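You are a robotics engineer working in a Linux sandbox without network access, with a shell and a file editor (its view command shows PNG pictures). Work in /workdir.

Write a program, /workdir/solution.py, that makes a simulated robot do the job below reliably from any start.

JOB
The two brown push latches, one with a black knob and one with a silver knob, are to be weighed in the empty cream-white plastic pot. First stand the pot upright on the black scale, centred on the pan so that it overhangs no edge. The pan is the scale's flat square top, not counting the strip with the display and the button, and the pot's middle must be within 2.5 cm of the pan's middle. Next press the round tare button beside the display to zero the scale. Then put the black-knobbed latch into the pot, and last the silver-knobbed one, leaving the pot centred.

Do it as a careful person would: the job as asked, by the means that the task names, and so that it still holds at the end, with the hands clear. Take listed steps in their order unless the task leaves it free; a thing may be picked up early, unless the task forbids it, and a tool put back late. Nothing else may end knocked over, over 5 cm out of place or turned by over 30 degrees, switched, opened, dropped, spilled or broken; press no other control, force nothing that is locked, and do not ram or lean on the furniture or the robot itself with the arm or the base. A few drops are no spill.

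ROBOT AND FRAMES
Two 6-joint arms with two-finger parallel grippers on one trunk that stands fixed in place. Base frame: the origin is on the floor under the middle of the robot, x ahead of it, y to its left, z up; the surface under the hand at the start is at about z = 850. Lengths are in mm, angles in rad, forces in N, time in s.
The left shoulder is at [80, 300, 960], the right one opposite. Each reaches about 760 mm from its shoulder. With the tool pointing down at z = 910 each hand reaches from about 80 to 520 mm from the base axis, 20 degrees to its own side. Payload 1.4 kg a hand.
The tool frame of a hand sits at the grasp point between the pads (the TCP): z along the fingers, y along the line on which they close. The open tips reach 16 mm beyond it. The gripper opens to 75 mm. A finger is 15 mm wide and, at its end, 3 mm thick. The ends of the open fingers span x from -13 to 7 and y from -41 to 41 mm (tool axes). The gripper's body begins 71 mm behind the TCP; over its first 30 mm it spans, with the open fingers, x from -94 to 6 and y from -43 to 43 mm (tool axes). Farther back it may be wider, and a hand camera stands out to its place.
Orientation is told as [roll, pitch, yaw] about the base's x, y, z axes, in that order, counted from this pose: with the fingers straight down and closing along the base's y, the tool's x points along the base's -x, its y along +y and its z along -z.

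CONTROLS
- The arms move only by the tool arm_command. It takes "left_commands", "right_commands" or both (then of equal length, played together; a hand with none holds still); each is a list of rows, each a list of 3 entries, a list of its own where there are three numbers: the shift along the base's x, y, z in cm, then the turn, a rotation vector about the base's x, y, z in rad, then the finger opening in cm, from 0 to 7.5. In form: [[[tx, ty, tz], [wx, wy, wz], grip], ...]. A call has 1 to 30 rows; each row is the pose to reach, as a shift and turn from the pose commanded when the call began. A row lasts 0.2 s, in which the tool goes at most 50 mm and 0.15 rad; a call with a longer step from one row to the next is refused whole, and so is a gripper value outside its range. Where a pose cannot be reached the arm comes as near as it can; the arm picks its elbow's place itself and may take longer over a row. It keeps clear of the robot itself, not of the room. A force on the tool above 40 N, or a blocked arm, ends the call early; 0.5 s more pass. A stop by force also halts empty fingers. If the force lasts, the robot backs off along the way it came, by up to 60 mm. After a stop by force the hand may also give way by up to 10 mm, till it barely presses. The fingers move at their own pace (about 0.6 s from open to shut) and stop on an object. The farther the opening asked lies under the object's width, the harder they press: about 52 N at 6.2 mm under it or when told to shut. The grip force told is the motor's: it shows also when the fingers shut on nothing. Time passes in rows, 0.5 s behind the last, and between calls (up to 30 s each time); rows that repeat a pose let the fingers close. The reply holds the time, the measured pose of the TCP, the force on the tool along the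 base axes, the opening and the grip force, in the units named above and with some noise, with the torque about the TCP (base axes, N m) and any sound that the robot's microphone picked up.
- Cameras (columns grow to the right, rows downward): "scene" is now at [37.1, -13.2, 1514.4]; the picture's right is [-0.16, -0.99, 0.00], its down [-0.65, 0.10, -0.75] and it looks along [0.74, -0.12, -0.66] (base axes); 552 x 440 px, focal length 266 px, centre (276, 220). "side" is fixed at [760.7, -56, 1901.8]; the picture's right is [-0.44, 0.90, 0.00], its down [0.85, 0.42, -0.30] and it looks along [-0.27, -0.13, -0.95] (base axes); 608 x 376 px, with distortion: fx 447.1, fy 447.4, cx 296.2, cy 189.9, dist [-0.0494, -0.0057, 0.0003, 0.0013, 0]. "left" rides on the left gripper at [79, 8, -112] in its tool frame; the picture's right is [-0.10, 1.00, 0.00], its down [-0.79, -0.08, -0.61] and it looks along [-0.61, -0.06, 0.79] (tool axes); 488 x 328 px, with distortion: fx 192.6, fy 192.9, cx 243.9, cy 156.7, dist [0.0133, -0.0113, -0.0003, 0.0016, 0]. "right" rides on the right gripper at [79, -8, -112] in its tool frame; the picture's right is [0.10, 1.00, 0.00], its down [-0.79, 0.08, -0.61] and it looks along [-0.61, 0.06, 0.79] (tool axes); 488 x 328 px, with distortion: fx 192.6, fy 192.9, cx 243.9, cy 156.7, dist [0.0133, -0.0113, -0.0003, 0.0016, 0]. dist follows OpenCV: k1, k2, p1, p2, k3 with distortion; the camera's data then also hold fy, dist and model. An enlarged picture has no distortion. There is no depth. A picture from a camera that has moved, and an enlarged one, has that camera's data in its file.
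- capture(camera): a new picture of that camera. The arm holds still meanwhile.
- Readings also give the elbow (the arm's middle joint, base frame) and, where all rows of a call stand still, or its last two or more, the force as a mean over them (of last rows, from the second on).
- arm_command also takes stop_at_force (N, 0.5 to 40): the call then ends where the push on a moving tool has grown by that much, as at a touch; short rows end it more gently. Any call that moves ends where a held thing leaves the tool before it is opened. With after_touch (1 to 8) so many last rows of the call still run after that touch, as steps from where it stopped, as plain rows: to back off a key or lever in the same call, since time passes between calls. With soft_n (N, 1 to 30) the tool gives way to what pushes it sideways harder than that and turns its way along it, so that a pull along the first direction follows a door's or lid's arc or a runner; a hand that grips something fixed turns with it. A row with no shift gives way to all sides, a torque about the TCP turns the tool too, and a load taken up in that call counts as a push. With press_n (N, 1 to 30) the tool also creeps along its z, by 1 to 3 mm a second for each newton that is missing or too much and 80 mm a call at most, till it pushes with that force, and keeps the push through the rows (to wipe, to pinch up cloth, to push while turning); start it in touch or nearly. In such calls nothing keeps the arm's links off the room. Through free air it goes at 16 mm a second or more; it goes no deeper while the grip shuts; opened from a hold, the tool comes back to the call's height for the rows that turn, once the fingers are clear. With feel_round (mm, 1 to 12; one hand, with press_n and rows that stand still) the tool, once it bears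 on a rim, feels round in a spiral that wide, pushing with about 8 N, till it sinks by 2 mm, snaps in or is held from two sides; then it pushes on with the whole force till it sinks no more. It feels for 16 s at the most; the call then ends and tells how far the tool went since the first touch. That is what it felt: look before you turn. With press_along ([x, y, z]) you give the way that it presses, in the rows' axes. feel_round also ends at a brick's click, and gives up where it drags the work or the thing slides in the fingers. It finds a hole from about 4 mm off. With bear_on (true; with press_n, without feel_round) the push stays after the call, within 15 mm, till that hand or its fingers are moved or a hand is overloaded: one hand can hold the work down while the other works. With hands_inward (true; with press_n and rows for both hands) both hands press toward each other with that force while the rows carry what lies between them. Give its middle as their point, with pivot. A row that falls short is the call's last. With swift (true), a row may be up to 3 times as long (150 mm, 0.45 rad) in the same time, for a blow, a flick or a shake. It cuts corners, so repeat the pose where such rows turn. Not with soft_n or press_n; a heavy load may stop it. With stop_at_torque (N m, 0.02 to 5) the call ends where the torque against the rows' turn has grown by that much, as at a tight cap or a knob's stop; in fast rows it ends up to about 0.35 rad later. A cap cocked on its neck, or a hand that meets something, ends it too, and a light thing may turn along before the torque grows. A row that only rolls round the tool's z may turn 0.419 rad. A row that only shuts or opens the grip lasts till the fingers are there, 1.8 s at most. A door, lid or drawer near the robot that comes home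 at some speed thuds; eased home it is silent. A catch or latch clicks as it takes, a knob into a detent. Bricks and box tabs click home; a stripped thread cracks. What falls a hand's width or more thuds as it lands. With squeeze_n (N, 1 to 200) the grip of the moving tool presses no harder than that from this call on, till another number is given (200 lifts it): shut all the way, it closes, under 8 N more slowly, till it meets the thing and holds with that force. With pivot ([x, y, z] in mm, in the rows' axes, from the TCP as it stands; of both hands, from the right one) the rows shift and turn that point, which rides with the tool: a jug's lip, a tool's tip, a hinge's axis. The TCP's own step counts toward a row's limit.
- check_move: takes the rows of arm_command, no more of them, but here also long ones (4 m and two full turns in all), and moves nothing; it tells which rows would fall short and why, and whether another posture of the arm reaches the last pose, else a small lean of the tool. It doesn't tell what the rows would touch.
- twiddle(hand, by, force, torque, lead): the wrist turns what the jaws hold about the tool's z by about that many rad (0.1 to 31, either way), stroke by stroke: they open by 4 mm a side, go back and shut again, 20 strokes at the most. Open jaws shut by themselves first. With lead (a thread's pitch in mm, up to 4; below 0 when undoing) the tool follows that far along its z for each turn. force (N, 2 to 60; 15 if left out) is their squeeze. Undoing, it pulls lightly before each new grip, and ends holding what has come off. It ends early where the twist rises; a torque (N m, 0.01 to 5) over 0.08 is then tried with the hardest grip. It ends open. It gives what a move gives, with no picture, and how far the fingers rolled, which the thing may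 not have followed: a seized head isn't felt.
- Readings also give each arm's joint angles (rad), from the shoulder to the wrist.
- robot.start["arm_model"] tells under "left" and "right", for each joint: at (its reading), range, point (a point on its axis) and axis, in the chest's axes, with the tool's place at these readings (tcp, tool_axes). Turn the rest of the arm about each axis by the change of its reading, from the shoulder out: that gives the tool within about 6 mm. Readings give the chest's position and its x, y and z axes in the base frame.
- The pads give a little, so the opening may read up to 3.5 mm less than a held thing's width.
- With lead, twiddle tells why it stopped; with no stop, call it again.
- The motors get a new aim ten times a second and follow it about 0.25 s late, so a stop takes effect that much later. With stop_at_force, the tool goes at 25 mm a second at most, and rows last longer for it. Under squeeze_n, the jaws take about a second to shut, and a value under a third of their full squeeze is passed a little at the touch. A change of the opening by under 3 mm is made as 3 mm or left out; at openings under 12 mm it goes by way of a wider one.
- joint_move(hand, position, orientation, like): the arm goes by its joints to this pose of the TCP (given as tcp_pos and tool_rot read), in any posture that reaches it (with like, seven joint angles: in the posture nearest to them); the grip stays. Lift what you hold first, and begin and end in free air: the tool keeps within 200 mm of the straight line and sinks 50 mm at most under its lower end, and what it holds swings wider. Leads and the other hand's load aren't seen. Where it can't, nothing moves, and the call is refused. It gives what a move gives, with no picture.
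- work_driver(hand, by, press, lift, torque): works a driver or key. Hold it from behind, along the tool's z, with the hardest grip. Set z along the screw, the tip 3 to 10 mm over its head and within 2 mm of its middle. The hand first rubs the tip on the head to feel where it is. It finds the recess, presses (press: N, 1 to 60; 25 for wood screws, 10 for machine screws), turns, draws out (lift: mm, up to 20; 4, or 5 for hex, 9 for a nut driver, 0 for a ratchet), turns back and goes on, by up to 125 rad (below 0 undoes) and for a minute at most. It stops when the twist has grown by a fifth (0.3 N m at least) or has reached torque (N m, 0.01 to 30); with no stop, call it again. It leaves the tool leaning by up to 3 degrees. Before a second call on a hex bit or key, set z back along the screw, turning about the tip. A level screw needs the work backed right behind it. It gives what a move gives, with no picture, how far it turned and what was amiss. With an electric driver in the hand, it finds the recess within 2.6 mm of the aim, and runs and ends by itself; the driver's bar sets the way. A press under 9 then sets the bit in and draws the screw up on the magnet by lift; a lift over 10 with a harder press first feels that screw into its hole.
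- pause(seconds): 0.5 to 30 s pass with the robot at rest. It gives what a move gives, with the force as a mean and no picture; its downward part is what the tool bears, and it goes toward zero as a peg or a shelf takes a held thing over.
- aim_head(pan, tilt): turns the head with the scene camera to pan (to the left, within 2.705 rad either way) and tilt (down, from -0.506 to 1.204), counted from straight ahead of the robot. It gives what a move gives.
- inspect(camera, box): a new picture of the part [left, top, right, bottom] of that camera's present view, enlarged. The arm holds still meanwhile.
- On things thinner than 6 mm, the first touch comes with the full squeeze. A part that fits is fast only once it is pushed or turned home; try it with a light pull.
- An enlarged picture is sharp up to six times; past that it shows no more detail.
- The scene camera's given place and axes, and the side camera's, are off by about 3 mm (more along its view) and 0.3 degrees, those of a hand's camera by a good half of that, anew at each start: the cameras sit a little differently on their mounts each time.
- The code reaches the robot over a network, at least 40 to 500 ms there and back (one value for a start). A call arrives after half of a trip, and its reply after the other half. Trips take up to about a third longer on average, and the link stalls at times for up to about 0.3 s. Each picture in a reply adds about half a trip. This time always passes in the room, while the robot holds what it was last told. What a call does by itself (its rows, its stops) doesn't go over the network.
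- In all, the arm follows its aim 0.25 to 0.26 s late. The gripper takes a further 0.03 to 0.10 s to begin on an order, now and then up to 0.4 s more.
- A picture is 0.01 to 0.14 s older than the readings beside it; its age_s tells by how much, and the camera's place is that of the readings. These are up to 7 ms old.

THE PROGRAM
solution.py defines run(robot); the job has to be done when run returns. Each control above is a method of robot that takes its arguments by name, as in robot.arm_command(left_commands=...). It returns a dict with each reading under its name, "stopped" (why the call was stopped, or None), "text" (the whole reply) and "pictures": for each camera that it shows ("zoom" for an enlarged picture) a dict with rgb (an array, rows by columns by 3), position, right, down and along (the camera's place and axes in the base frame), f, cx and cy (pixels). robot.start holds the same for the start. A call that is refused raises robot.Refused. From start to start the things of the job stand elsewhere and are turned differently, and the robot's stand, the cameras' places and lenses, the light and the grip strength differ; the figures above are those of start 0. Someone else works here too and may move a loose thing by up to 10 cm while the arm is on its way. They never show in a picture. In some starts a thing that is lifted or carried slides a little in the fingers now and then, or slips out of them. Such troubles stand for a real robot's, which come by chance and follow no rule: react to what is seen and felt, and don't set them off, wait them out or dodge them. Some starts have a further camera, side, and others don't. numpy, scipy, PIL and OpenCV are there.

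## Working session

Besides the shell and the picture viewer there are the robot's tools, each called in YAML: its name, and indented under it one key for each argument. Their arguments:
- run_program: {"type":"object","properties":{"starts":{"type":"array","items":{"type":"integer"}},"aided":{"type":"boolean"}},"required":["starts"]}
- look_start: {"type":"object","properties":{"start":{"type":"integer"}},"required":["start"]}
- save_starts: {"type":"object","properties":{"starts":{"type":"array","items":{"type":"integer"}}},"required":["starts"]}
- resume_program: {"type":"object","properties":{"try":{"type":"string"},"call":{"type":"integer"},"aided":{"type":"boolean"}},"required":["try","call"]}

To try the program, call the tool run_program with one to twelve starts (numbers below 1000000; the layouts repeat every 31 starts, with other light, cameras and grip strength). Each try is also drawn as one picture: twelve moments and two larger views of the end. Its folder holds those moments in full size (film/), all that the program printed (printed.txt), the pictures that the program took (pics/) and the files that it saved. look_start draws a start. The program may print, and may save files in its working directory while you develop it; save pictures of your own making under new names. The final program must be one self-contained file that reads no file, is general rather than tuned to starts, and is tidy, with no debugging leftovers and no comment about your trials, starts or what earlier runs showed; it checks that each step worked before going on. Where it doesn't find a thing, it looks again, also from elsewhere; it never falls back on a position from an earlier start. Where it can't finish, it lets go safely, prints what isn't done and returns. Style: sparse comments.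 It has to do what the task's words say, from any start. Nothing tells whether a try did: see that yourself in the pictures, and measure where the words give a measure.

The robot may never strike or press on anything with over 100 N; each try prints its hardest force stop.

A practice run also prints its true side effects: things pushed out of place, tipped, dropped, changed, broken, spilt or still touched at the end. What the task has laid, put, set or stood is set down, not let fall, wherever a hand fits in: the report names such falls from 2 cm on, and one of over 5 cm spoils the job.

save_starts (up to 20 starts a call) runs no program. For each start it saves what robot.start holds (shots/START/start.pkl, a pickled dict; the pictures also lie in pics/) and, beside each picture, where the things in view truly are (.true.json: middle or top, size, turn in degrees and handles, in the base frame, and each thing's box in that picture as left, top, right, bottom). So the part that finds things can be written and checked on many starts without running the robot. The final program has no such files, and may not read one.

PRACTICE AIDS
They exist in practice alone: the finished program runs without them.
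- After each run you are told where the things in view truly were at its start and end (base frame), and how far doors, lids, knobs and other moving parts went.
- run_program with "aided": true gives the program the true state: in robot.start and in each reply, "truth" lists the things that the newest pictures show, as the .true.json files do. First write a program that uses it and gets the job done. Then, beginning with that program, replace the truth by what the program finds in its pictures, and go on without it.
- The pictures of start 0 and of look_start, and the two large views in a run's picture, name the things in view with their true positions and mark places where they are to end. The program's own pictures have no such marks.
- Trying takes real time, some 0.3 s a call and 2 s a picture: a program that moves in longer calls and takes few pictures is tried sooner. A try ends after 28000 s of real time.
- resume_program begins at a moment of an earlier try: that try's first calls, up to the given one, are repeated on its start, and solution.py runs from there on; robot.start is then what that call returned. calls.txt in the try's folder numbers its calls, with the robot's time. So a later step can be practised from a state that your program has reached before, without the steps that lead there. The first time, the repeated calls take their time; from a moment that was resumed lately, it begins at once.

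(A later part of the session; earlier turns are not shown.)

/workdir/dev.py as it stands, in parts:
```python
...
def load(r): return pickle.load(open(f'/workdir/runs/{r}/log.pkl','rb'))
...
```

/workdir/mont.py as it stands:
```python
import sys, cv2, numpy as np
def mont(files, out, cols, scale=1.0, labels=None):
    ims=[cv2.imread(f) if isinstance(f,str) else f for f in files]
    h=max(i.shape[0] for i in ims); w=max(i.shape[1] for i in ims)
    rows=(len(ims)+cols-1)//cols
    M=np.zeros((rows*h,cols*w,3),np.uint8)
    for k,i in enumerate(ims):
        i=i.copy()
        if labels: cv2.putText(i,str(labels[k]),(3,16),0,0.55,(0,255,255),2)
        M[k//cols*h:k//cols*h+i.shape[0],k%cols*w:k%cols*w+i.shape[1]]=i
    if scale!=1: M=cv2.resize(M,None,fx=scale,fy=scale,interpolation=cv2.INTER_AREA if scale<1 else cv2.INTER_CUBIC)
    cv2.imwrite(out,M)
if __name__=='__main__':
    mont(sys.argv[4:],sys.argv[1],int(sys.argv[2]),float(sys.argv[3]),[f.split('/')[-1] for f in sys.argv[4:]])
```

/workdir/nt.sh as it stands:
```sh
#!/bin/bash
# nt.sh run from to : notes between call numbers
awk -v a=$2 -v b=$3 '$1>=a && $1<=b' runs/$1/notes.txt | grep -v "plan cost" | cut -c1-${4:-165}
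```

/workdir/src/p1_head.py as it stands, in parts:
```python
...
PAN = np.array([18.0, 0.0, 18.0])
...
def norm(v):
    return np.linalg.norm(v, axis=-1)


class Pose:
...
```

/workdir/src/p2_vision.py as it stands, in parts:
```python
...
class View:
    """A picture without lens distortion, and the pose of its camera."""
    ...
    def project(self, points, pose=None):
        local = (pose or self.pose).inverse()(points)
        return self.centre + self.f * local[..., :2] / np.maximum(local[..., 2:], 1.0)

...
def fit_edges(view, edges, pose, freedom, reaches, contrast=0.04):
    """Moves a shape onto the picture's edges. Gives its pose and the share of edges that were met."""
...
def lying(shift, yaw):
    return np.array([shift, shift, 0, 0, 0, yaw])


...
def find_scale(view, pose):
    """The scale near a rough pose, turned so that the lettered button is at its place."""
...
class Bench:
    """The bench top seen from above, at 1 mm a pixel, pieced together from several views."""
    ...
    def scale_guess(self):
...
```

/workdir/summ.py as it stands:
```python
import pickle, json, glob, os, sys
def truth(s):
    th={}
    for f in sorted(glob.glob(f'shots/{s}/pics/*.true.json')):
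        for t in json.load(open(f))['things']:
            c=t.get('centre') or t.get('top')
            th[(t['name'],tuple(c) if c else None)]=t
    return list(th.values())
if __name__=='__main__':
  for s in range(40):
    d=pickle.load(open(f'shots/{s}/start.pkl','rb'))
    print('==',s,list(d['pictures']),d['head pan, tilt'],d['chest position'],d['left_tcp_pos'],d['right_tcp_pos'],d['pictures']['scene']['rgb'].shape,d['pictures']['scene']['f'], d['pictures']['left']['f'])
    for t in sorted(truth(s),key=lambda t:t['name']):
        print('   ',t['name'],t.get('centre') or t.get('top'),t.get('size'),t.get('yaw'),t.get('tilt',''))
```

```bash
cd /workdir; R=runs/008_start; python mont.py v/a.png 3 1.0 ${R}16/d026_watch_pot.jpg ${R}16/d078_held_pot.jpg ${R}16/d082_watch_scale.jpg ${R}28/d020_watch_pot.jpg ${R}28/d054_held_pot.jpg ${R}28/d058_watch_scale.jpg ${R}7/d042_watch_pot.jpg ${R}7/d088_held_pot.jpg ${R}7/d088_watch_scale.jpg; ./nt.sh 008_start7 83 125
```

```text
83 fix [498.8 156.  996.3] pitch 55 head 59 ydir 149/-0 [-0.5  0.3 -0.3] [-0.  -0.1  0. ] sd [1.3 1.7 1.3]
83 held pot [538.8 131.1 901. ] rot[-1. -1. 59.] 0.57 [ 0.11  0.94 -1.08  0.01 -0.02 -0.01]
   84 t143 r n2 d[-0.  -0.5 19.7] g0 -> [498.2, 159.9, 1027.5] op 5.1 gf 44 F[-5. -5. -3.] 
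   85 t146 r n11 d[  25.8 -121.8  -20.2] g0 -> [524.0, 40.1, 992.6] op 5.1 gf 43 F[5. 4. 1.] 
   86 t149 r n11 d[  27.5 -124.5    3. ] g0 -> [550.7, -83.3, 997.0] op 4.5 gf 40 F[8. 4. 1.] 
   87 t152 r n11 d[  28.2 -122.5  -13.4] g0 -> [578.9, -206.0, 985.1] op 4.4 gf 40 F[4. 0. 0.] 
88 fix [ 583.4 -209.2  986.2] pitch 54 head 14 ydir 104/1 [-0.4 -0.   1. ] [0.1 0.2 0.3] sd [0.8 1.6 0.9]
88 held pot [ 601.6 -253.5  888.7] rot[-1. -5. 14.] 0.62 [-3.84 -2.2   8.86  0.01 -0.09 -0.02]
88 watch scale [ 567.5 -256.9  850. ] rot[0. 0. 0.] 0.95 [-6.41 -2.76 -0.    0.    0.    0.  ]
   89 t154 r n4 d[-7.  -3.4 -3.9] g0 -> [571.7, -209.5, 989.4] op 4.4 gf 40 F[-5. -1. -2.] 
   90 t156 r n3 d[  0.2   0.3 -12.8] g0 -> [572.3, -210.4, 979.8] op 4.4 gf 40 F[-1. -0.  1.] 
   91 t157 r n2 d[-0.3  1.1 -3. ] g0 -> [572.0, -209.8, 977.1] op 4.4 gf 40 F[1. 0. 1.] 
92 fix [ 576.7 -213.   979. ] pitch 49 head 15 ydir 103/2 [ 0.2 -0.8  0.6] [ 0.   0.  -0.1] sd [0.6 1.3 0.6]
92 held pot [ 586.3 -257.8  879.7] rot[ 0. -0. 13.] 0.62 [-0.05  0.07  0.12 -0.   -0.    0.  ]
92 watch scale [ 564.2 -257.4  850. ] rot[0. 0. 3.] 0.78 [-3.31 -0.48 -0.    0.    0.    0.05]
   93 t159 r n3 d[-4.   1.4 -8.3] g0 -> [569.1, -208.4, 966.4] op 4.4 gf 40 F[4. 0. 2.] 
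   94 t160 r n2 d[-0.2 -0.  -1.5] g0 -> [569.7, -209.1, 966.1] op 4.4 gf 40 F[2. 1. 2.] 
   95 t161 r n2 d[-1.2  0.8 -1.2] g0 -> [570.4, -208.2, 965.5] op 4.5 gf 40 F[5. 1. 2.] 
95 set down [ 2.2  0.4 -0.7]
   96 t163 r n3 d[0. 0. 0.] g28 -> [569.4, -208.4, 962.4] op 28.5 gf 0 F[ 2. -0.  0.] 
   97 t165 r n5 d[-0.3  0.2 41.1] g28 -> [568.8, -208.5, 992.7] op 28.5 gf 0 F[ 1.  0. -2.] 
   98 t166 r n2 d[ 0.1  0.3 10.6] g28 -> [569.0, -208.0, 1006.3] op 28.5 gf 0 F[-0. -1. -2.] 
   99 t171 r n23 d[-375.9 -341.6   55.6] g28 -> [195.8, -550.9, 1070.4] op 28.5 gf 0 F[ 2. -1.  1.] 
105 scale [ 652.1 -741.3  850. ] rot[   0.    0. -178.] 0.30
   106 t180 r n20 d[268.7 378.9  -8.2] g28 -> [460.9, -169.7, 1064.0] op 28.5 gf 0 F[-5. -3. -4.] 
107 fix [ 466.9 -172.1 1060.6] pitch 20 head 17 ydir 107/-0 [0.6 0.9 2. ] [ 0.2 -0.2 -0.2] sd [1.1 0.9 0.7]
107 scale [928. 194. 850.] rot[ 0.  0. 50.] 0.00
   108 t184 r n14 d[-88.8 160.9  -1.6] g28 -> [372.5, -10.8, 1062.0] op 28.5 gf 0 F[-1. -3. -1.] 
109 fix [ 376.4  -11.8 1058.9] pitch 20 head 42 ydir 132/-0 [ 0.4 -0.1 -1.2] [-0.  -0.1 -0.1] sd [0.9 1.4 1.4]
109 scale [235.3 275.9 850. ] rot[  0.  -0. 178.] 0.41
   110 t192 r n27 d[-179.8 -539.1   -1.3] g28 -> [194.0, -547.0, 1058.5] op 28.5 gf 0 F[ 1. -2.  2.] 
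111 pot [ 589.2 -260.2  861.8] rot[-0.  0. -0.] 0.99
112 display arr 0.93
113 latch [ 711.4 -551.8  857.3] rot[  0.  -0. -26.] 0.54 0.15
114 latch [ 469.  -410.9  857.3] rot[  0.   0. -85.] 0.52 -1.05
114 !state inf changed True tared False ['black', 'silver']
114 pot plan right [ 578.5 -213.4  956. ] pitch 45 head 13 ydir 103/-0
   115 t199 r n16 d[283.  320.2   2.4] g45 -> [475.0, -227.9, 1063.5] op 45.5 gf 0 F[-3. -0. -2.] 
116 fix [ 482.  -230.3 1061.8] pitch 21 head 11 ydir 100/0 [0.5 0.1 0.9] [ 0.1 -0.1 -0.2] sd [1.1 1.2 0.8]
   117 t204 r n16 d[ 98.2  18.  -47.2] g45 -> [574.0, -209.2, 1009.4] op 45.5 gf 0 F[4. 1. 1.] 
118 fix [ 579.2 -212.4 1008.7] pitch 43 head 12 ydir 102/-0 [ 0.3 -0.4  1.9] [ 0.2 -0.  -0. ] sd [0.8 1.3 0.7]
118 watch pot [ 585.  -258.4  866.8] rot[-0.  0. 13.] 0.95 [-4.18  1.76  4.92  0.   -0.   -0.  ]
   119 t206 r n3 d[ -4.6   0.6 -21.5] g45 -> [569.6, -209.3, 987.3] op 45.5 gf 0 F[9. 2. 2.] 
120 fix [ 574.5 -213.   988.2] pitch 45 head 13 ydir 103/0 [0.2 0.1 0.1] [-0.  -0.   0.1] sd [0.6 1.3 0.6]
120 watch pot [ 585.2 -258.7  867. ] rot[-0.  0. 13.] 0.85 [ 0.14 -0.31  0.23  0.   -0.    0.  ]
   121 t208 r n3 d[  0.    0.9 -13. ] g45 -> [569.3, -208.6, 977.1] op 45.5 gf 0 F[4. 0. 1.] 
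   122 t209 r n3 d[  0.2  -0.2 -11.9] g45 -> [569.3, -208.2, 971.1] op 45.5 gf 0 F[2. 1. 1.] 
   123 t211 r n3 d[  0.5  -0.4 -11.2] g45 -> [570.3, -208.9, 963.6] op 45.5 gf 0 F[-1.  0.  2.] 
   124 t212 r n2 d[-0.8  0.6 -3.9] g45 -> [569.7, -208.1, 958.5] op 45.5 gf 0 F[-1. -1.  0.] 
125 fix [ 574.3 -211.6  959.6] pitch 45 head 13 ydir 103/-0 [ 0.9 -1.6  0.8] [ 0.  -0.1 -0.3] sd [0.4 0.9 0.4]
125 watch pot [ 585.  -257.8  867. ] rot[-0.  0. 13.] 0.65 [-0.17  0.98  0.04  0.   -0.   -0.  ]
```

View /workdir/v/a.png

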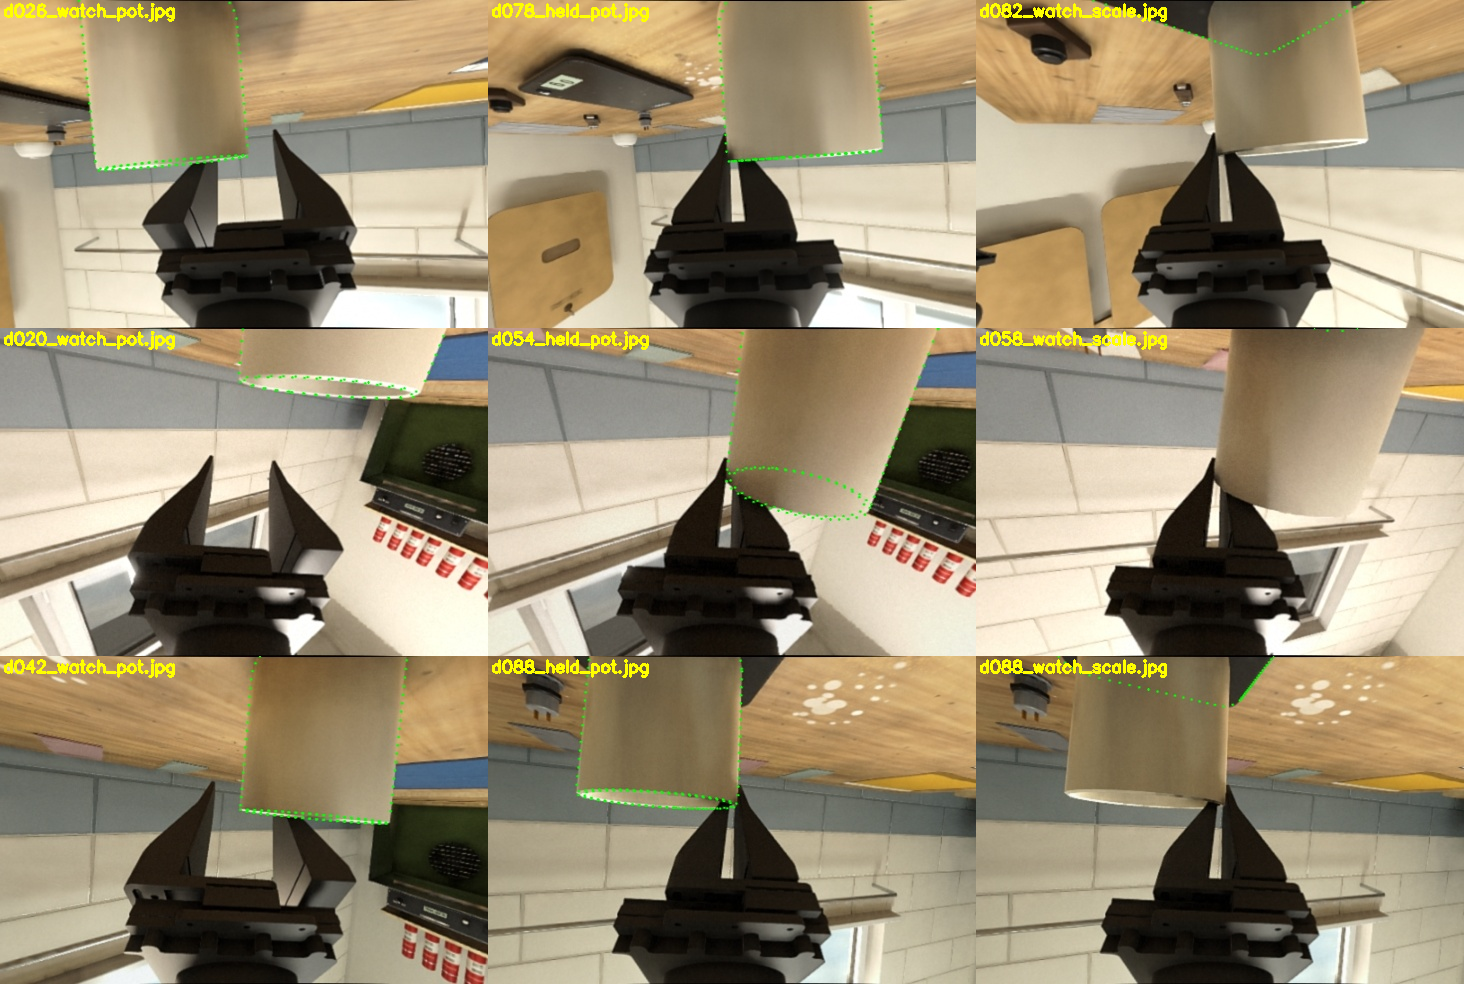

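```bash
cd /workdir; ./nt.sh 008_start4 213 230 150 | grep -v fix; ./nt.sh 008_start4 240 279 150| grep -v fix
```

```text
213 latch [ 552.6 -329.5  857.3] rot[ 0. -0. 46.] 0.64 0.02
213 !state 5.80 changed True tared False ['black', 'silver']
213 tare plan left [445.1 -55.2 887.4] pitch 30 head -43 ydir 47/0 20.00
   214 t332 l n27 d[ 194.7 -571.7    2. ] g0 -> [398.2, -13.0, 1066.8] op 0.0 gf 34 F[-4.  4. -3.] 
   216 t336 l n16 d[  47.6  -40.8 -135.7] g0 -> [445.5, -56.6, 933.5] op 0.0 gf 33 F[ 1. -2.  2.] 
217 watch scale [533.6  -1.2 850. ] rot[ 0. -0. -0.] 0.71 [ 0.08  1.02 -0.    0.    0.   -0.01]
   218 t338 l n3 d[  0.3   4.6 -12.9] g0 -> [445.3, -51.6, 914.2] op 0.0 gf 33 F[ 1. -2.  0.] 
   219 t340 l n2 d[-0.1 -1.3 -2.7] g0 -> [444.5, -52.1, 907.9] op 0.0 gf 33 F[ 4. -4.  1.] 
   220 t341 l n2 d[ 0.3 -0.9 -1.9] g0 -> [445.1, -53.1, 904.8] op 0.0 gf 32 F[ 3. -4.  1.] 
221 watch scale [533.8  -1.  850. ] rot[ 0. -0. -0.] 0.70 [ 0.18  0.2   0.    0.   -0.   -0.  ]
   222 t343 l n3 d[ 0.5  0.6 -9.2] g0 -> [446.0, -52.7, 896.3] op 0.0 gf 33 F[ 4. -4.  1.] 
   223 t344 l n2 d[-0.   0.6 -5.3] g0 -> [445.9, -51.9, 891.1] op 0.0 gf 33 F[ 3. -4.  0.] 
   224 t346 l n5 d[  0.5   0.1 -10. ] g0 -> [447.1, -52.7, 888.7] op 0.0 gf 32 F[ 2. -2.  2.] 
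224 press [-2.  0. -1.] False
   225 t347 l n3 d[-0.9  0.9 -5.8] g0 -> [446.9, -52.4, 886.8] op 0.0 gf 33 F[-6.  4.  1.] 
225 press [-1.1  0.   0.3] False
   226 t349 l n3 d[-0.8  0.7 -4.3] g0 -> [446.9, -52.6, 886.2] op 0.0 gf 33 F[-4.  3.  1.] heard: click
226 press [-0.4  0.3  1.1] True
   227 t350 l n4 d[-1.   0.5 35.4] g0 -> [444.2, -49.4, 908.8] op 0.0 gf 33 F[-2.  2. -2.] 
   228 t352 l n3 d[ 2.2 -2.1 12.9] g0 -> [446.6, -51.5, 919.2] op 0.0 gf 33 F[-1.  2. -1.] 
   229 t354 l n9 d[-0.3  0.3 84.2] g0 -> [446.3, -51.0, 1013.1] op 0.0 gf 33 F[-3.  4. -3.] 
   230 t360 l n27 d[-243.   607.1   44.5] g0 -> [206.0, 557.2, 1052.5] op 0.0 gf 33 F[2. 2. 1.] 
240 latch [ 552.6 -329.5  857.3] rot[ 0. -0. 46.] 0.64 0.02
240 !state 5.79 changed True tared True ['black', 'silver']
240 latch plan black right [ 522.  -171.1  869. ] pitch 5 head 5 ydir 95/0 34.00
   241 t373 r n15 d[229.  368.7  -0.6] g54 -> [429.4, -189.3, 1060.1] op 53.5 gf 0 F[-4. -2. -4.] 
   243 t378 r n16 d[  86.2   20.6 -132.4] g54 -> [517.0, -167.7, 929.1] op 53.5 gf 0 F[-6. -1. -1.] 
244 watch latch [ 503.8 -172.3  857.7] rot[   0.    0. -175.] 0.87 [-0.1   0.39  0.41 -0.   -0.    0.  ]
   245 t380 r n4 d[  2.7  -0.9 -33.6] g54 -> [519.6, -167.5, 895.3] op 53.5 gf 0 F[0. 1. 1.] 
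246 watch latch [ 504.5 -172.2  856.4] rot[   0.    0. -175.] 0.79 [ 0.71  0.04 -1.27  0.   -0.   -0.  ]
   247 t383 r n3 d[  0.6  -0.6 -14.5] g54 -> [519.1, -167.7, 876.4] op 53.5 gf 0 F[4. 2. 1.] 
   248 t384 r n2 d[ 0.5 -0.5 -5. ] g54 -> [519.1, -168.5, 868.7] op 53.5 gf 0 F[10.  3.  1.] 
   249 t385 r n2 d[ 1.1  0.  -2.5] g54 -> [520.4, -169.5, 866.3] op 53.5 gf 0 F[-6. -2. -1.] 
250 watch latch [ 505.4 -172.2  856.2] rot[   0.    0. -175.] 0.80 [ 0.89  0.08 -0.23  0.   -0.   -0.  ]
   251 t387 r n2 d[ 0.8  1.5 -0. ] g54 -> [520.8, -168.7, 869.0] op 53.5 gf 0 F[-10.  -2.  -2.] 
   252 t389 r n2 d[ 0.3  1.5 -1.8] g54 -> [521.2, -167.6, 869.1] op 53.5 gf 0 F[-4. -2.  0.] 
252 at grip [ 0.1 -0.1 -1.8]
   253 t391 r n3 d[0. 0. 0.] g0 -> [524.1, -167.4, 871.0] op 33.2 gf 36 F[7. 2. 3.] 
   254 t392 r n4 d[-0.2 -0.2 24.7] g0 -> [522.5, -168.0, 890.3] op 33.2 gf 35 F[-2. -1. -1.] 
   255 t393 r n2 d[1.5 1.2 6.1] g0 -> [523.9, -167.2, 897.2] op 33.2 gf 35 F[-2. -0. -1.] 
256 held latch [ 506.5 -170.6  883.3] rot[   6.    5. -175.] 0.82 [ 2.48  1.18  2.79 -0.04 -0.03  0.  ]
256 release plan [15.6  9.5 82.9] pitch 50 head 31 ydir 121/0 30.18
   257 t397 r n7 d[-7.  -2.  78.8] g0 -> [517.1, -168.6, 971.8] op 33.2 gf 36 F[-1. -0. -2.] 
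   258 t401 r n16 d[ 41.6 176.9 103.2] g0 -> [558.4, 6.8, 1078.7] op 33.2 gf 36 F[-1. -1. -2.] 
   259 t402 r n3 d[  0.9   2.4 -23.5] g0 -> [561.0, 9.8, 1045.1] op 33.2 gf 36 F[8. 5. 3.] 
260 held latch [ 559.9    3.8 1016.4] rot[  65.   21. -135.] 0.85 [ 1.   -0.01  2.69  0.   -0.1  -0.  ]
260 watch pot [556.    1.7 868.4] rot[-0. -0. -0.] 0.97 [ 0.    0.24  0.36 -0.   -0.   -0.  ]
   261 t404 r n2 d[-4.  -2.  -1.2] g0 -> [557.3, 7.6, 1047.5] op 33.2 gf 35 F[7. 4. 3.] 
   262 t406 r n2 d[ 0.4 -0.7 -4. ] g0 -> [556.7, 6.6, 1041.2] op 33.2 gf 35 F[6. 4. 4.] 
263 held latch [ 555.5    0.8 1012.5] rot[  66.   20. -135.] 0.81 [ 0.03 -0.17  0.04  0.03  0.    0.01]
263 watch pot [555.9   1.5 868.5] rot[-0. -0.  0.] 0.95 [-0.16 -0.25  0.12 -0.   -0.    0.  ]
   264 t409 r n7 d[  7.    5.4 -42.9] g0 -> [563.0, 11.9, 1004.7] op 33.2 gf 35 F[4. 2. 2.] 
   265 t411 r n6 d[  7.2   3.9 -38.3] g0 -> [568.7, 15.2, 976.7] op 33.2 gf 36 F[0. 0. 1.] 
   266 t412 r n4 d[  1.4   1.1 -18.9] g0 -> [569.8, 13.8, 967.8] op 33.2 gf 35 F[ 4.  2. -0.] stopped in row 2 (right hand): the force on the tool cha
267 deep [555.9   1.5 868.5] rot[-0. -0.  0.] [-0.1 -2.1 14.8] lowest 35.59
   268 t414 r n3 d[0. 0. 0.] g43 -> [569.3, 14.6, 967.9] op 43.0 gf 0 F[ 2.  1. -0.] 
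   269 t417 r n9 d[-12.7  -7.2  75.8] g43 -> [557.7, 7.4, 1041.5] op 43.0 gf 0 F[-8. -5. -6.] 
   270 t423 r n27 d[-360.  -565.    18.4] g43 -> [198.1, -560.1, 1066.5] op 43.0 gf 0 F[ 2. -3.  2.] 
276 scale [533.5  -2.2 850. ] rot[ 0. -0.  0.] 0.79
277 pot [571.9  11.1 868. ] rot[-0. -0. -0.] 0.97
278 display arr 0.96
279 latch [ 552.6 -329.6  857.3] rot[ 0. -0. 47.] 0.63 0.00
279 !state 24.29 changed True tared True ['silver']
279 pot plan left [542.3 -26.3 962.3] pitch 45 head -38 ydir 52/-0
```

```bash
cd /workdir; R=runs/008_start; ls ${R}16 | grep deep; python mont.py v/a.png 3 1.0 ${R}4/d256_held_latch.jpg ${R}4/d263_watch_pot.jpg ${R}4/d267_deep.jpg ${R}16/d*_deep.jpg ${R}4/d277_pot.jpg; grep -E "deep|release plan|latch plan" runs/008_start16/notes.txt
```

```text
d199_deep.jpg
d240_deep.jpg
172 latch plan black right [ 430.8 -300.2  869.5] pitch 25 head 127 ydir 37/-0 34.00
187 release plan [11.1  4.4 74.9] pitch 35 head 22 ydir 112/0 22.78
199 deep [ 537.2 -109.9  869.5] rot[-0.  0. -0.] [ 0.   0.2 -2.9] lowest 12.81
211 latch plan silver right [ 612.1 -396.5  884.2] pitch 35 head -26 ydir 64/-0 25.00
225 release plan [ 6.   2.4 72.4] pitch 35 head 22 ydir 112/0 0.21
240 deep [ 539.2 -110.7  870.6] rot[-0.  0. -0.] [ 0.1 -1.5  1.1] lowest 44.92
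```

View /workdir/v/a.png

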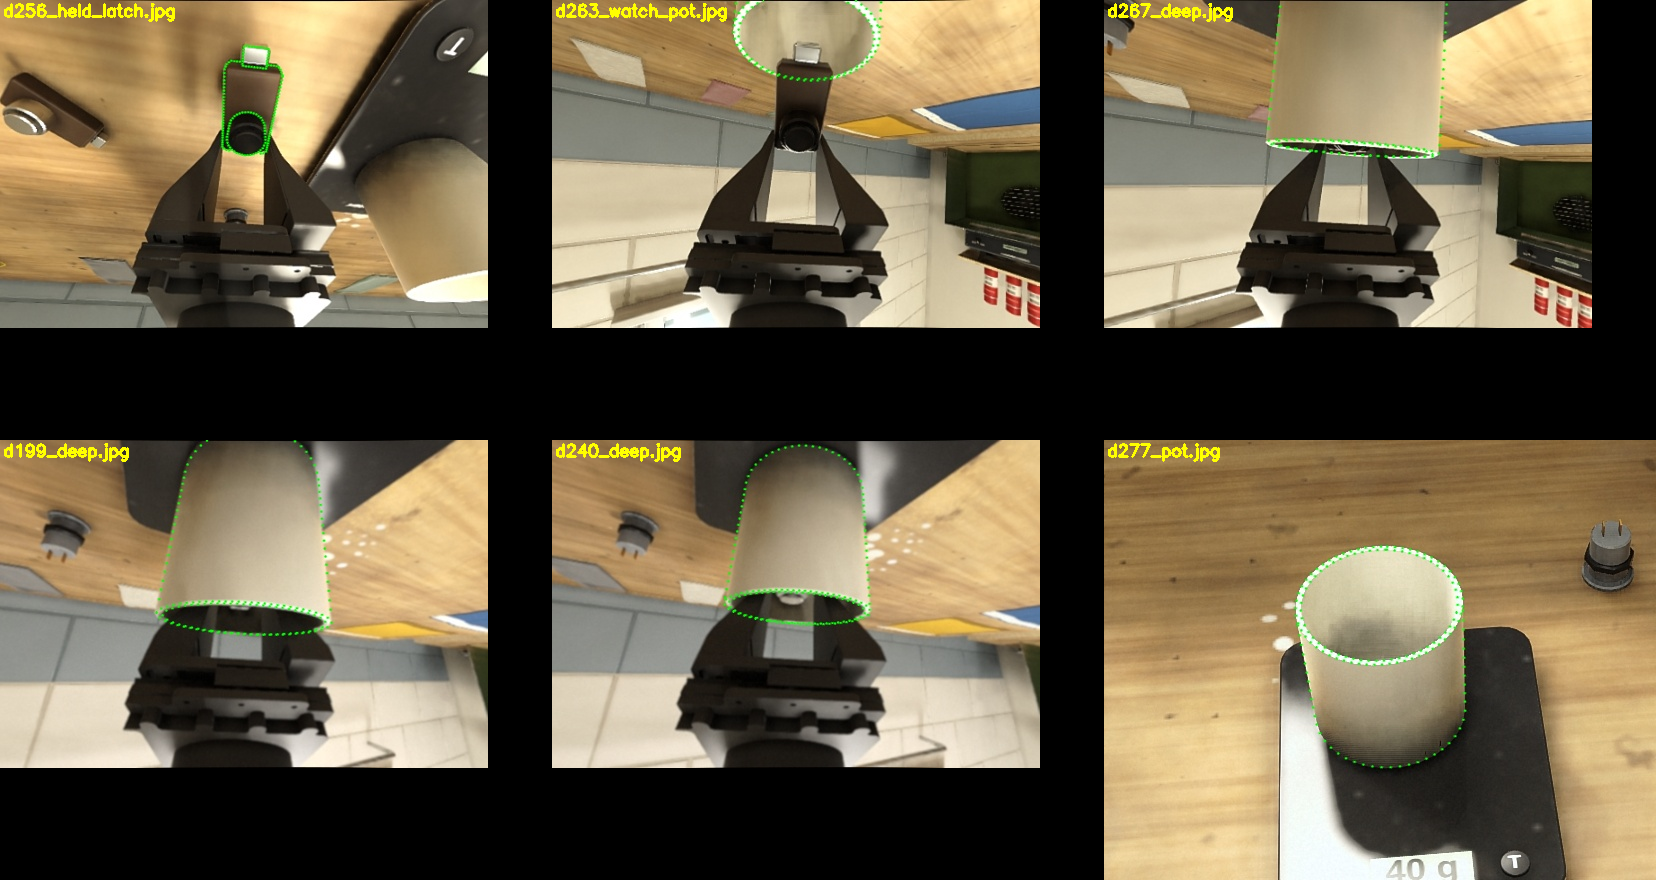

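```bash
cd /workdir; sed -n 264,271p runs/008_start4/calls.txt | cut -c1-200; python - <<'E'
from dev import *
st,L=load('008_start4')
for k in (267,268): print(k+1,L[k][0],str(L[k][1])[:900])
print(L[276][1])
E
grep -E "watch latch|^[0-9]+ latch " runs/008_start16/notes.txt | cut -c1-120 | head -30 | awk 'NR%2==1'
```

```text
264 408.7 s arm_command
265 411.2 s arm_command
266 412.4 s arm_command
267 412.7 s capture
268 414.5 s arm_command
269 417.1 s arm_command
270 423.3 s arm_command
271 424.5 s aim_head
268 arm_command {'right_commands': [[[0.0, 0.0, 0.0], [0.0, 0.0, 0.0], 4.32], [[0.0, 0.0, 0.0], [0.0, 0.0, 0.0], 4.32], [[0.0, 0.0, 0.0], [0.0, 0.0, 0.0], 4.32]]}
269 arm_command {'right_commands': [[[-0.15931244206764178, -0.09053478097639242, 0.9472192747195095], [-0.00044643048212587616, 0.0011609012803852213, -1.2460669949199221e-05], 4.32], [[-0.31862488413528356, -0.18106956195278484, 1.894438549439019], [-0.000892860964251698, 0.0023218025607704426, -2.4921339898522635e-05], 4.32], [[-0.4779373262029253, -0.2716043429291773, 2.8416578241585286], [-0.0013392914463775719, 0.0034827038411556896, -3.7382009847784543e-05], 4.32], [[-0.6372497682705671, -0.3621391239055697, 3.788877098878049], [-0.001785721928503454, 0.004643605121540865, -4.98426797970554e-05], 4.32], [[-0.7965622103382088, -0.45267390488196213, 4.736096373597559], [-0.00223215241062932, 0.005804506401926064, -6.230334974629374e-05], 4.32], [[-0.9558746524058506, -0.5432086858583546, 5.683315648317068], [-0.00267858289275514, 0.006965407682311288, -7.476401969558902e-05], 4.32], [[-1.1151870944
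{'camera': 'scene', 'box': [210, 167, 302, 240]}
13 latch [ 613.8 -392.8  857.3] rot[ -0.   0. 124.] 0.53 0.17
38 latch [ 613.8 -392.8  857.3] rot[ -0.   0. 124.] 0.53 0.17
62 latch [ 613.8 -392.9  857.3] rot[ -0.   0. 124.] 0.54 0.17
103 latch [ 613.8 -392.9  857.3] rot[ -0.   0. 124.] 0.53 0.17
145 latch [ 613.8 -392.9  857.3] rot[ -0.   0. 124.] 0.53 0.17
171 latch [ 613.8 -392.9  857.3] rot[ -0.   0. 124.] 0.53 0.17
172 latch plan black right [ 430.8 -300.2  869.5] pitch 25 head 127 ydir 37/-0 34.00
178 watch latch [ 416.7 -281.5  859. ] rot[ -0.  -0. -52.] 0.84 [-0.09  0.23 -0.79 -0.   -0.    0.  ]
211 latch [ 613.8 -392.9  857.3] rot[ -0.   0. 124.] 0.53 0.17
215 watch latch [ 613.3 -391.7  858.1] rot[ -0.   0. 124.] 0.78 [-0.46  1.18  0.76 -0.    0.   -0.  ]
221 watch latch [ 612.3 -391.6  858.9] rot[ -0.   0. 124.] 0.80 [-0.39 -0.02  0.08 -0.   -0.   -0.01]
```

```bash
cd /workdir; cat > solution.py <<'E'
import cv2, numpy as np
def run(robot):
    n=[0]
    def shot():
        p=robot.inspect(camera='scene',box=[210,167,302,240])['pictures']['zoom']['rgb']
        cv2.imwrite('s%02d.png'%n[0],p[...,::-1]); n[0]+=1
    shot()
    r=robot.arm_command(right_commands=[[[0,0,0],[0,0,0],4.32]]*3); print(r['right_tcp_pos'],r.get('heard')); shot()
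    for k in range(4):
        r=robot.arm_command(right_commands=[[[-.159*j,-.09*j,.947*j],[0,0,0],4.32] for j in (1,2,2)]); print(r['right_tcp_pos'],r['right_tool_rot'],r.get('heard')); shot()
E
```

```text
(no output)
```

resume_program:
  try: "008_start4"
  call: 267

```text
start 4: the program ran to its end; ended at 423 s after 11 calls; force stops 0; side effects: none; picture: runs/009_start4/film.png
truly, at the start (base frame, mm): plastic pot middle [444.0, 200.0, 900.0], turned -68.0 degrees; parts scale pan top [547.0, 0.0, 868.0], turned -90.0 degrees; parts scale tare button middle [443.0, -55.0, 869.0], slid to -0.0 (shut 0.0, open 2.0); push latch middle [499.0, -170.0, 865.0], turned -175.0 degrees; push latch middle [547.0, -326.0, 865.0], turned 47.0 degrees; parts scale middle [529.0, 0.0, 859.0], turned -90.0 degrees; charging socket middle [699.0, -150.0, 875.0], turned 0.0 degrees
truly, at the end (base frame, mm): plastic pot middle [567.0, 13.0, 918.0], turned -97.0 degrees; parts scale pan top [547.0, 0.0, 868.0], turned -90.0 degrees; parts scale tare button middle [443.0, -55.0, 869.0], slid to -0.0 (shut 0.0, open 2.0); push latch middle [564.0, 10.0, 887.0], turned -149.0 degrees; push latch middle [547.0, -326.0, 865.0], turned 47.0 degrees; parts scale middle [529.0, 0.0, 859.0], turned -90.0 degrees; charging socket middle [699.0, -150.0, 875.0], turned 0.0 degrees
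truly, parts that move: parts scale tare button slides from 0 (shut) to 2 (open) mm: -0 at the start, -0 to 0.9 on the way, -0 at the end
[569.2, 14.7, 967.8] None
[565.6, 11.7, 978.7] [0.017, -0.867, 0.511] None
[563.7, 11.0, 999.8] [0.017, -0.873, 0.512] None
[561.3, 9.0, 1019.3] [0.018, -0.875, 0.511] None
[558.1, 7.6, 1040.4] [0.017, -0.878, 0.511] None
```

```bash
cd /workdir; python mont.py v/a.png 3 0.8 runs/009_start4/s0[0-5].png
```

```text
(no output)
```

View /workdir/v/a.png

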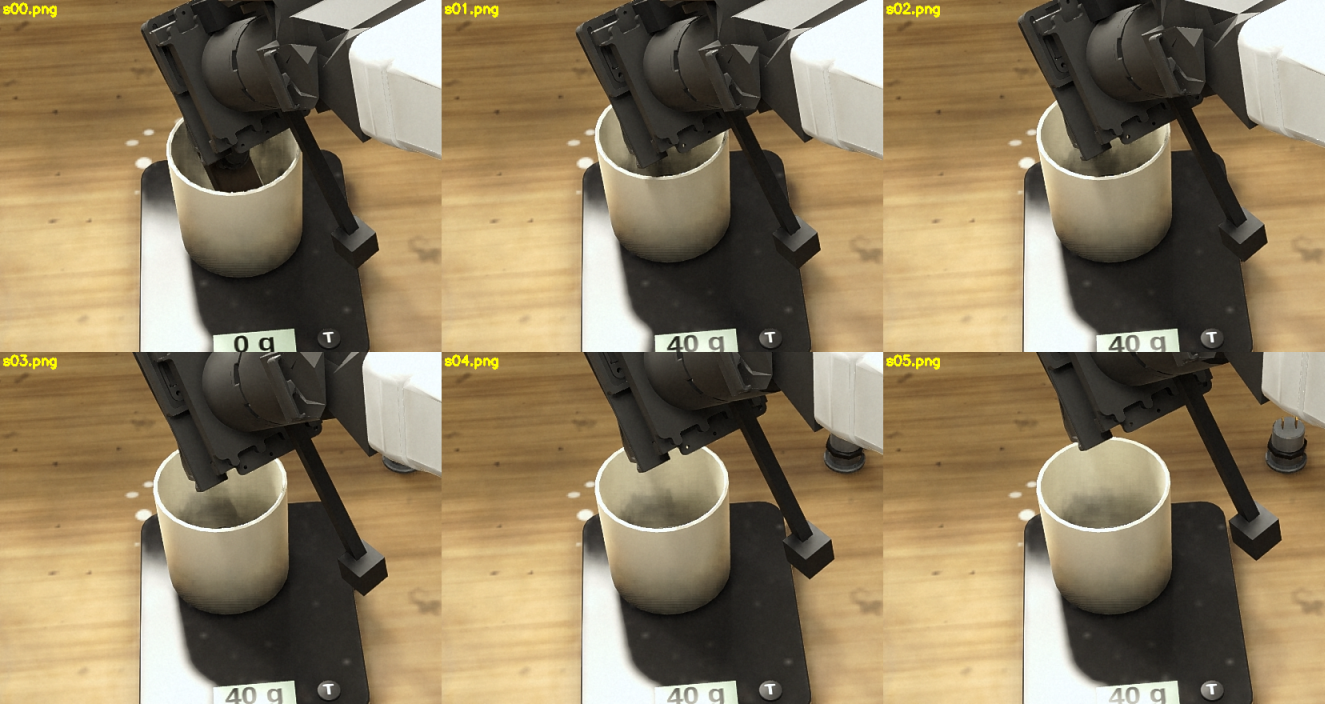

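```bash
cd /workdir; python -c "import mujoco" 2>&1 | tail -1; sed -n 1,25p tv.py
```

```text
import pickle,time,sys
exec(open('src/p1_head.py').read()+open('src/p2_vision.py').read())
from summ import truth
from mont import mont
np.set_printoptions(suppress=True,linewidth=220,precision=1)
def img(view): return np.uint8(np.clip(view.rgb-6,0,255))[...,::-1].copy()
def draw(view,edges,pose,im=None,col=(0,255,0)):
    im=img(view) if im is None else im
    for u in view.project(pose(edges(view,pose)[:,:3])): cv2.circle(im,tuple(np.int32(np.clip(u,-999,999)*16)),10,col,-1,cv2.LINE_AA,4)
    return im
if __name__=='__main__':
  ims=[];inks=[];maps=[]
  for s in [2,4,7,15,16,20,22,23,25,27,28,29]:
    t0=time.time(); L=pickle.load(open(f'runs/006_start{s}/log.pkl','rb')); T=truth(s); g=lambda n:[t for t in T if t['name']==n]
    V=lambda tag:[View(r['pictures']['zoom']) for t,r in L if t==tag]
    B=Bench(V('map')); G=B.scale_guess(); v=min(B.views,key=lambda v:norm(v.project(G.p)-[276,220])); sc,met=find_scale(v,G); e=sc(PAN)-g('parts scale pan')[0]['top']
    ink=display_ink(v,sc); inks.append(np.zeros((61,161,3),np.uint8) if ink is None else cv2.cvtColor(np.uint8(ink*255),8))
    ps,pg=B.pot_guess(BENCH_Z); pot,pm=find_pot(V('plastic pot')[0],pg,BENCH_Z)
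    o='%2d scale %s %.1f %.2f | pot %.2f %s %.2f |'%(s,e[:2],np.degrees(turn_vector(sc.R)[2]),met,ps,(pot.p-g('plastic pot')[0]['centre'])[:2],pm)
    m=np.uint8(np.clip(B.rgb*(0.5+0.5*B.top[...,None]),0,255))[...,::-1].copy()
    for k,p in enumerate(B.latch_guesses()):
        cv2.circle(m,tuple(np.int32(B.pixel(p))),45,(0,255,0) if k<2 else (0,0,255),4)
        t=min(g('push latch'),key=lambda t:norm(p[:2]-t['centre'][:2])); d=norm(p[:2]-t['centre'][:2])
        v=min(V('push latch'),key=lambda v:norm(v.project(p)-[276,220])) if d<45 else min(B.views,key=lambda v:norm(v.project(p)-[276,220]))
        f=find_latch(v,p,BENCH_Z)
```

```bash
cd /workdir; cat > t11.py <<'E'
from dev import *
for s in [2,4,7,15,16,20,22,23,25,27,28,29]:
    L=pickle.load(open(f'runs/006_start{s}/log.pkl','rb')); T=truth(s); g=lambda n:[t for t in T if t['name']==n]
    V=lambda tag:[View(r['pictures']['zoom']) for t,r in L if t==tag]
    B=Bench(V('map')); G=B.scale_guess(); out='%2d'%s
    tags=sorted(set(t for t,r in L))
    for v in [min(B.views,key=lambda v:norm(v.project(G.p)-[276,220]))]+V('parts scale pan')[:1]:
        sc,met=find_scale(v,G); f,m2=fit_edges(v,scale_edges,sc,[20,20,20,0,0,0.05],(4,3,2,1.5)); out+=' scale %.2f z%5.1f %.2f'%(met,f.p[2]-850,m2)
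    e0=sc(PAN)-g('parts scale pan')[0]['top']; e=f(PAN)-g('parts scale pan')[0]['top']
    v=V('plastic pot')[0]; p0=Pose([*g('plastic pot')[0]['centre'][:2],850]); p,m=fit_edges(v,pot_edges,p0,lying(10,0),(12,8,5,3,2,1.5)); p2,m2=fit_edges(v,pot_edges,p,[20,20,20,0,0,0],(4,3,2,1.5))
    print(out,'| pot %.2f z%5.1f %.2f'%(m,p2.p[2]-850,m2),'| err fixed',e0[:2],(p.p-p0.p)[:2],'free',e[:2],(p2.p-p0.p)[:2])
print(tags)
E
python t11.py
```

```text
 2 scale 0.97 z -1.3 0.97 | pot 0.99 z -1.4 0.99 | err fixed [-0.9 -0.1] [-0.3 -0.7] free [ 0.1 -0.5] [ 1.1 -0.7]
 4 scale 0.91 z -2.1 0.93 | pot 0.97 z -0.9 0.97 | err fixed [ 5. -2.] [ 3.4 -1.1] free [ 6.6 -2.1] [ 4.  -0.8]
 7 scale 0.71 z -6.8 0.97 | pot 0.55 z -9.4 0.98 | err fixed [ 4.2 -3.1] [ 2.5 -5.7] free [ 9.1 -6.3] [ 9.3 -5. ]
15 scale 0.56 z -6.4 0.86 | pot 0.69 z -6.4 0.99 | err fixed [-1.2  3. ] [-1.3  0.8] free [2.2 1.6] [2.8 2.4]
16 scale 0.97 z  2.2 0.97 | pot 0.99 z -0.4 0.99 | err fixed [-2.7 -7.9] [-2.8 -5.5] free [-4.3 -7.5] [-2.5 -5.3]
20 scale 0.88 z -1.3 0.88 | pot 0.98 z -1.9 0.98 | err fixed [2.2 1.9] [1.2 2.1] free [3.5 1.9] [2.7 3.1]
22 scale 0.53 z -6.7 0.92 | pot 0.71 z -6.4 1.00 | err fixed [ 1.8 -4.4] [ 3.4 -8.3] free [ 6.2 -4.8] [ 8.8 -3.8]
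23 scale 0.52 z -7.1 0.95 | pot 0.76 z -6.0 1.00 | err fixed [-2.4  1.3] [-2.3 -0.4] free [2.5 0.8] [3.2 1.4]
25 scale 0.95 z -0.5 0.92 | pot 0.94 z  2.2 0.99 | err fixed [ 1.8 -2.2] [2.3 0.8] free [ 2.2 -2.2] [ 0.2 -0.6]
27 scale 0.77 z -2.5 0.75 | pot 0.99 z  0.9 0.99 | err fixed [3.1 4.6] [1.6 5.1] free [5.4 5.2] [0.9 4.6]
28 scale 0.95 z -4.1 0.98 | pot 0.98 z -4.8 0.95 | err fixed [-4.5 -2.3] [-6.  -3.3] free [-0.7 -2.6] [-1.6 -1.6]
29 scale 0.98 z -2.9 0.99 | pot 0.98 z -2.4 0.99 | err fixed [-2.8  0.7] [-2.5  1. ] free [-0.1  0.9] [-0.5  2.1]
['cap', 'head', 'map', 'plastic pot', 'push latch', 'start']
```

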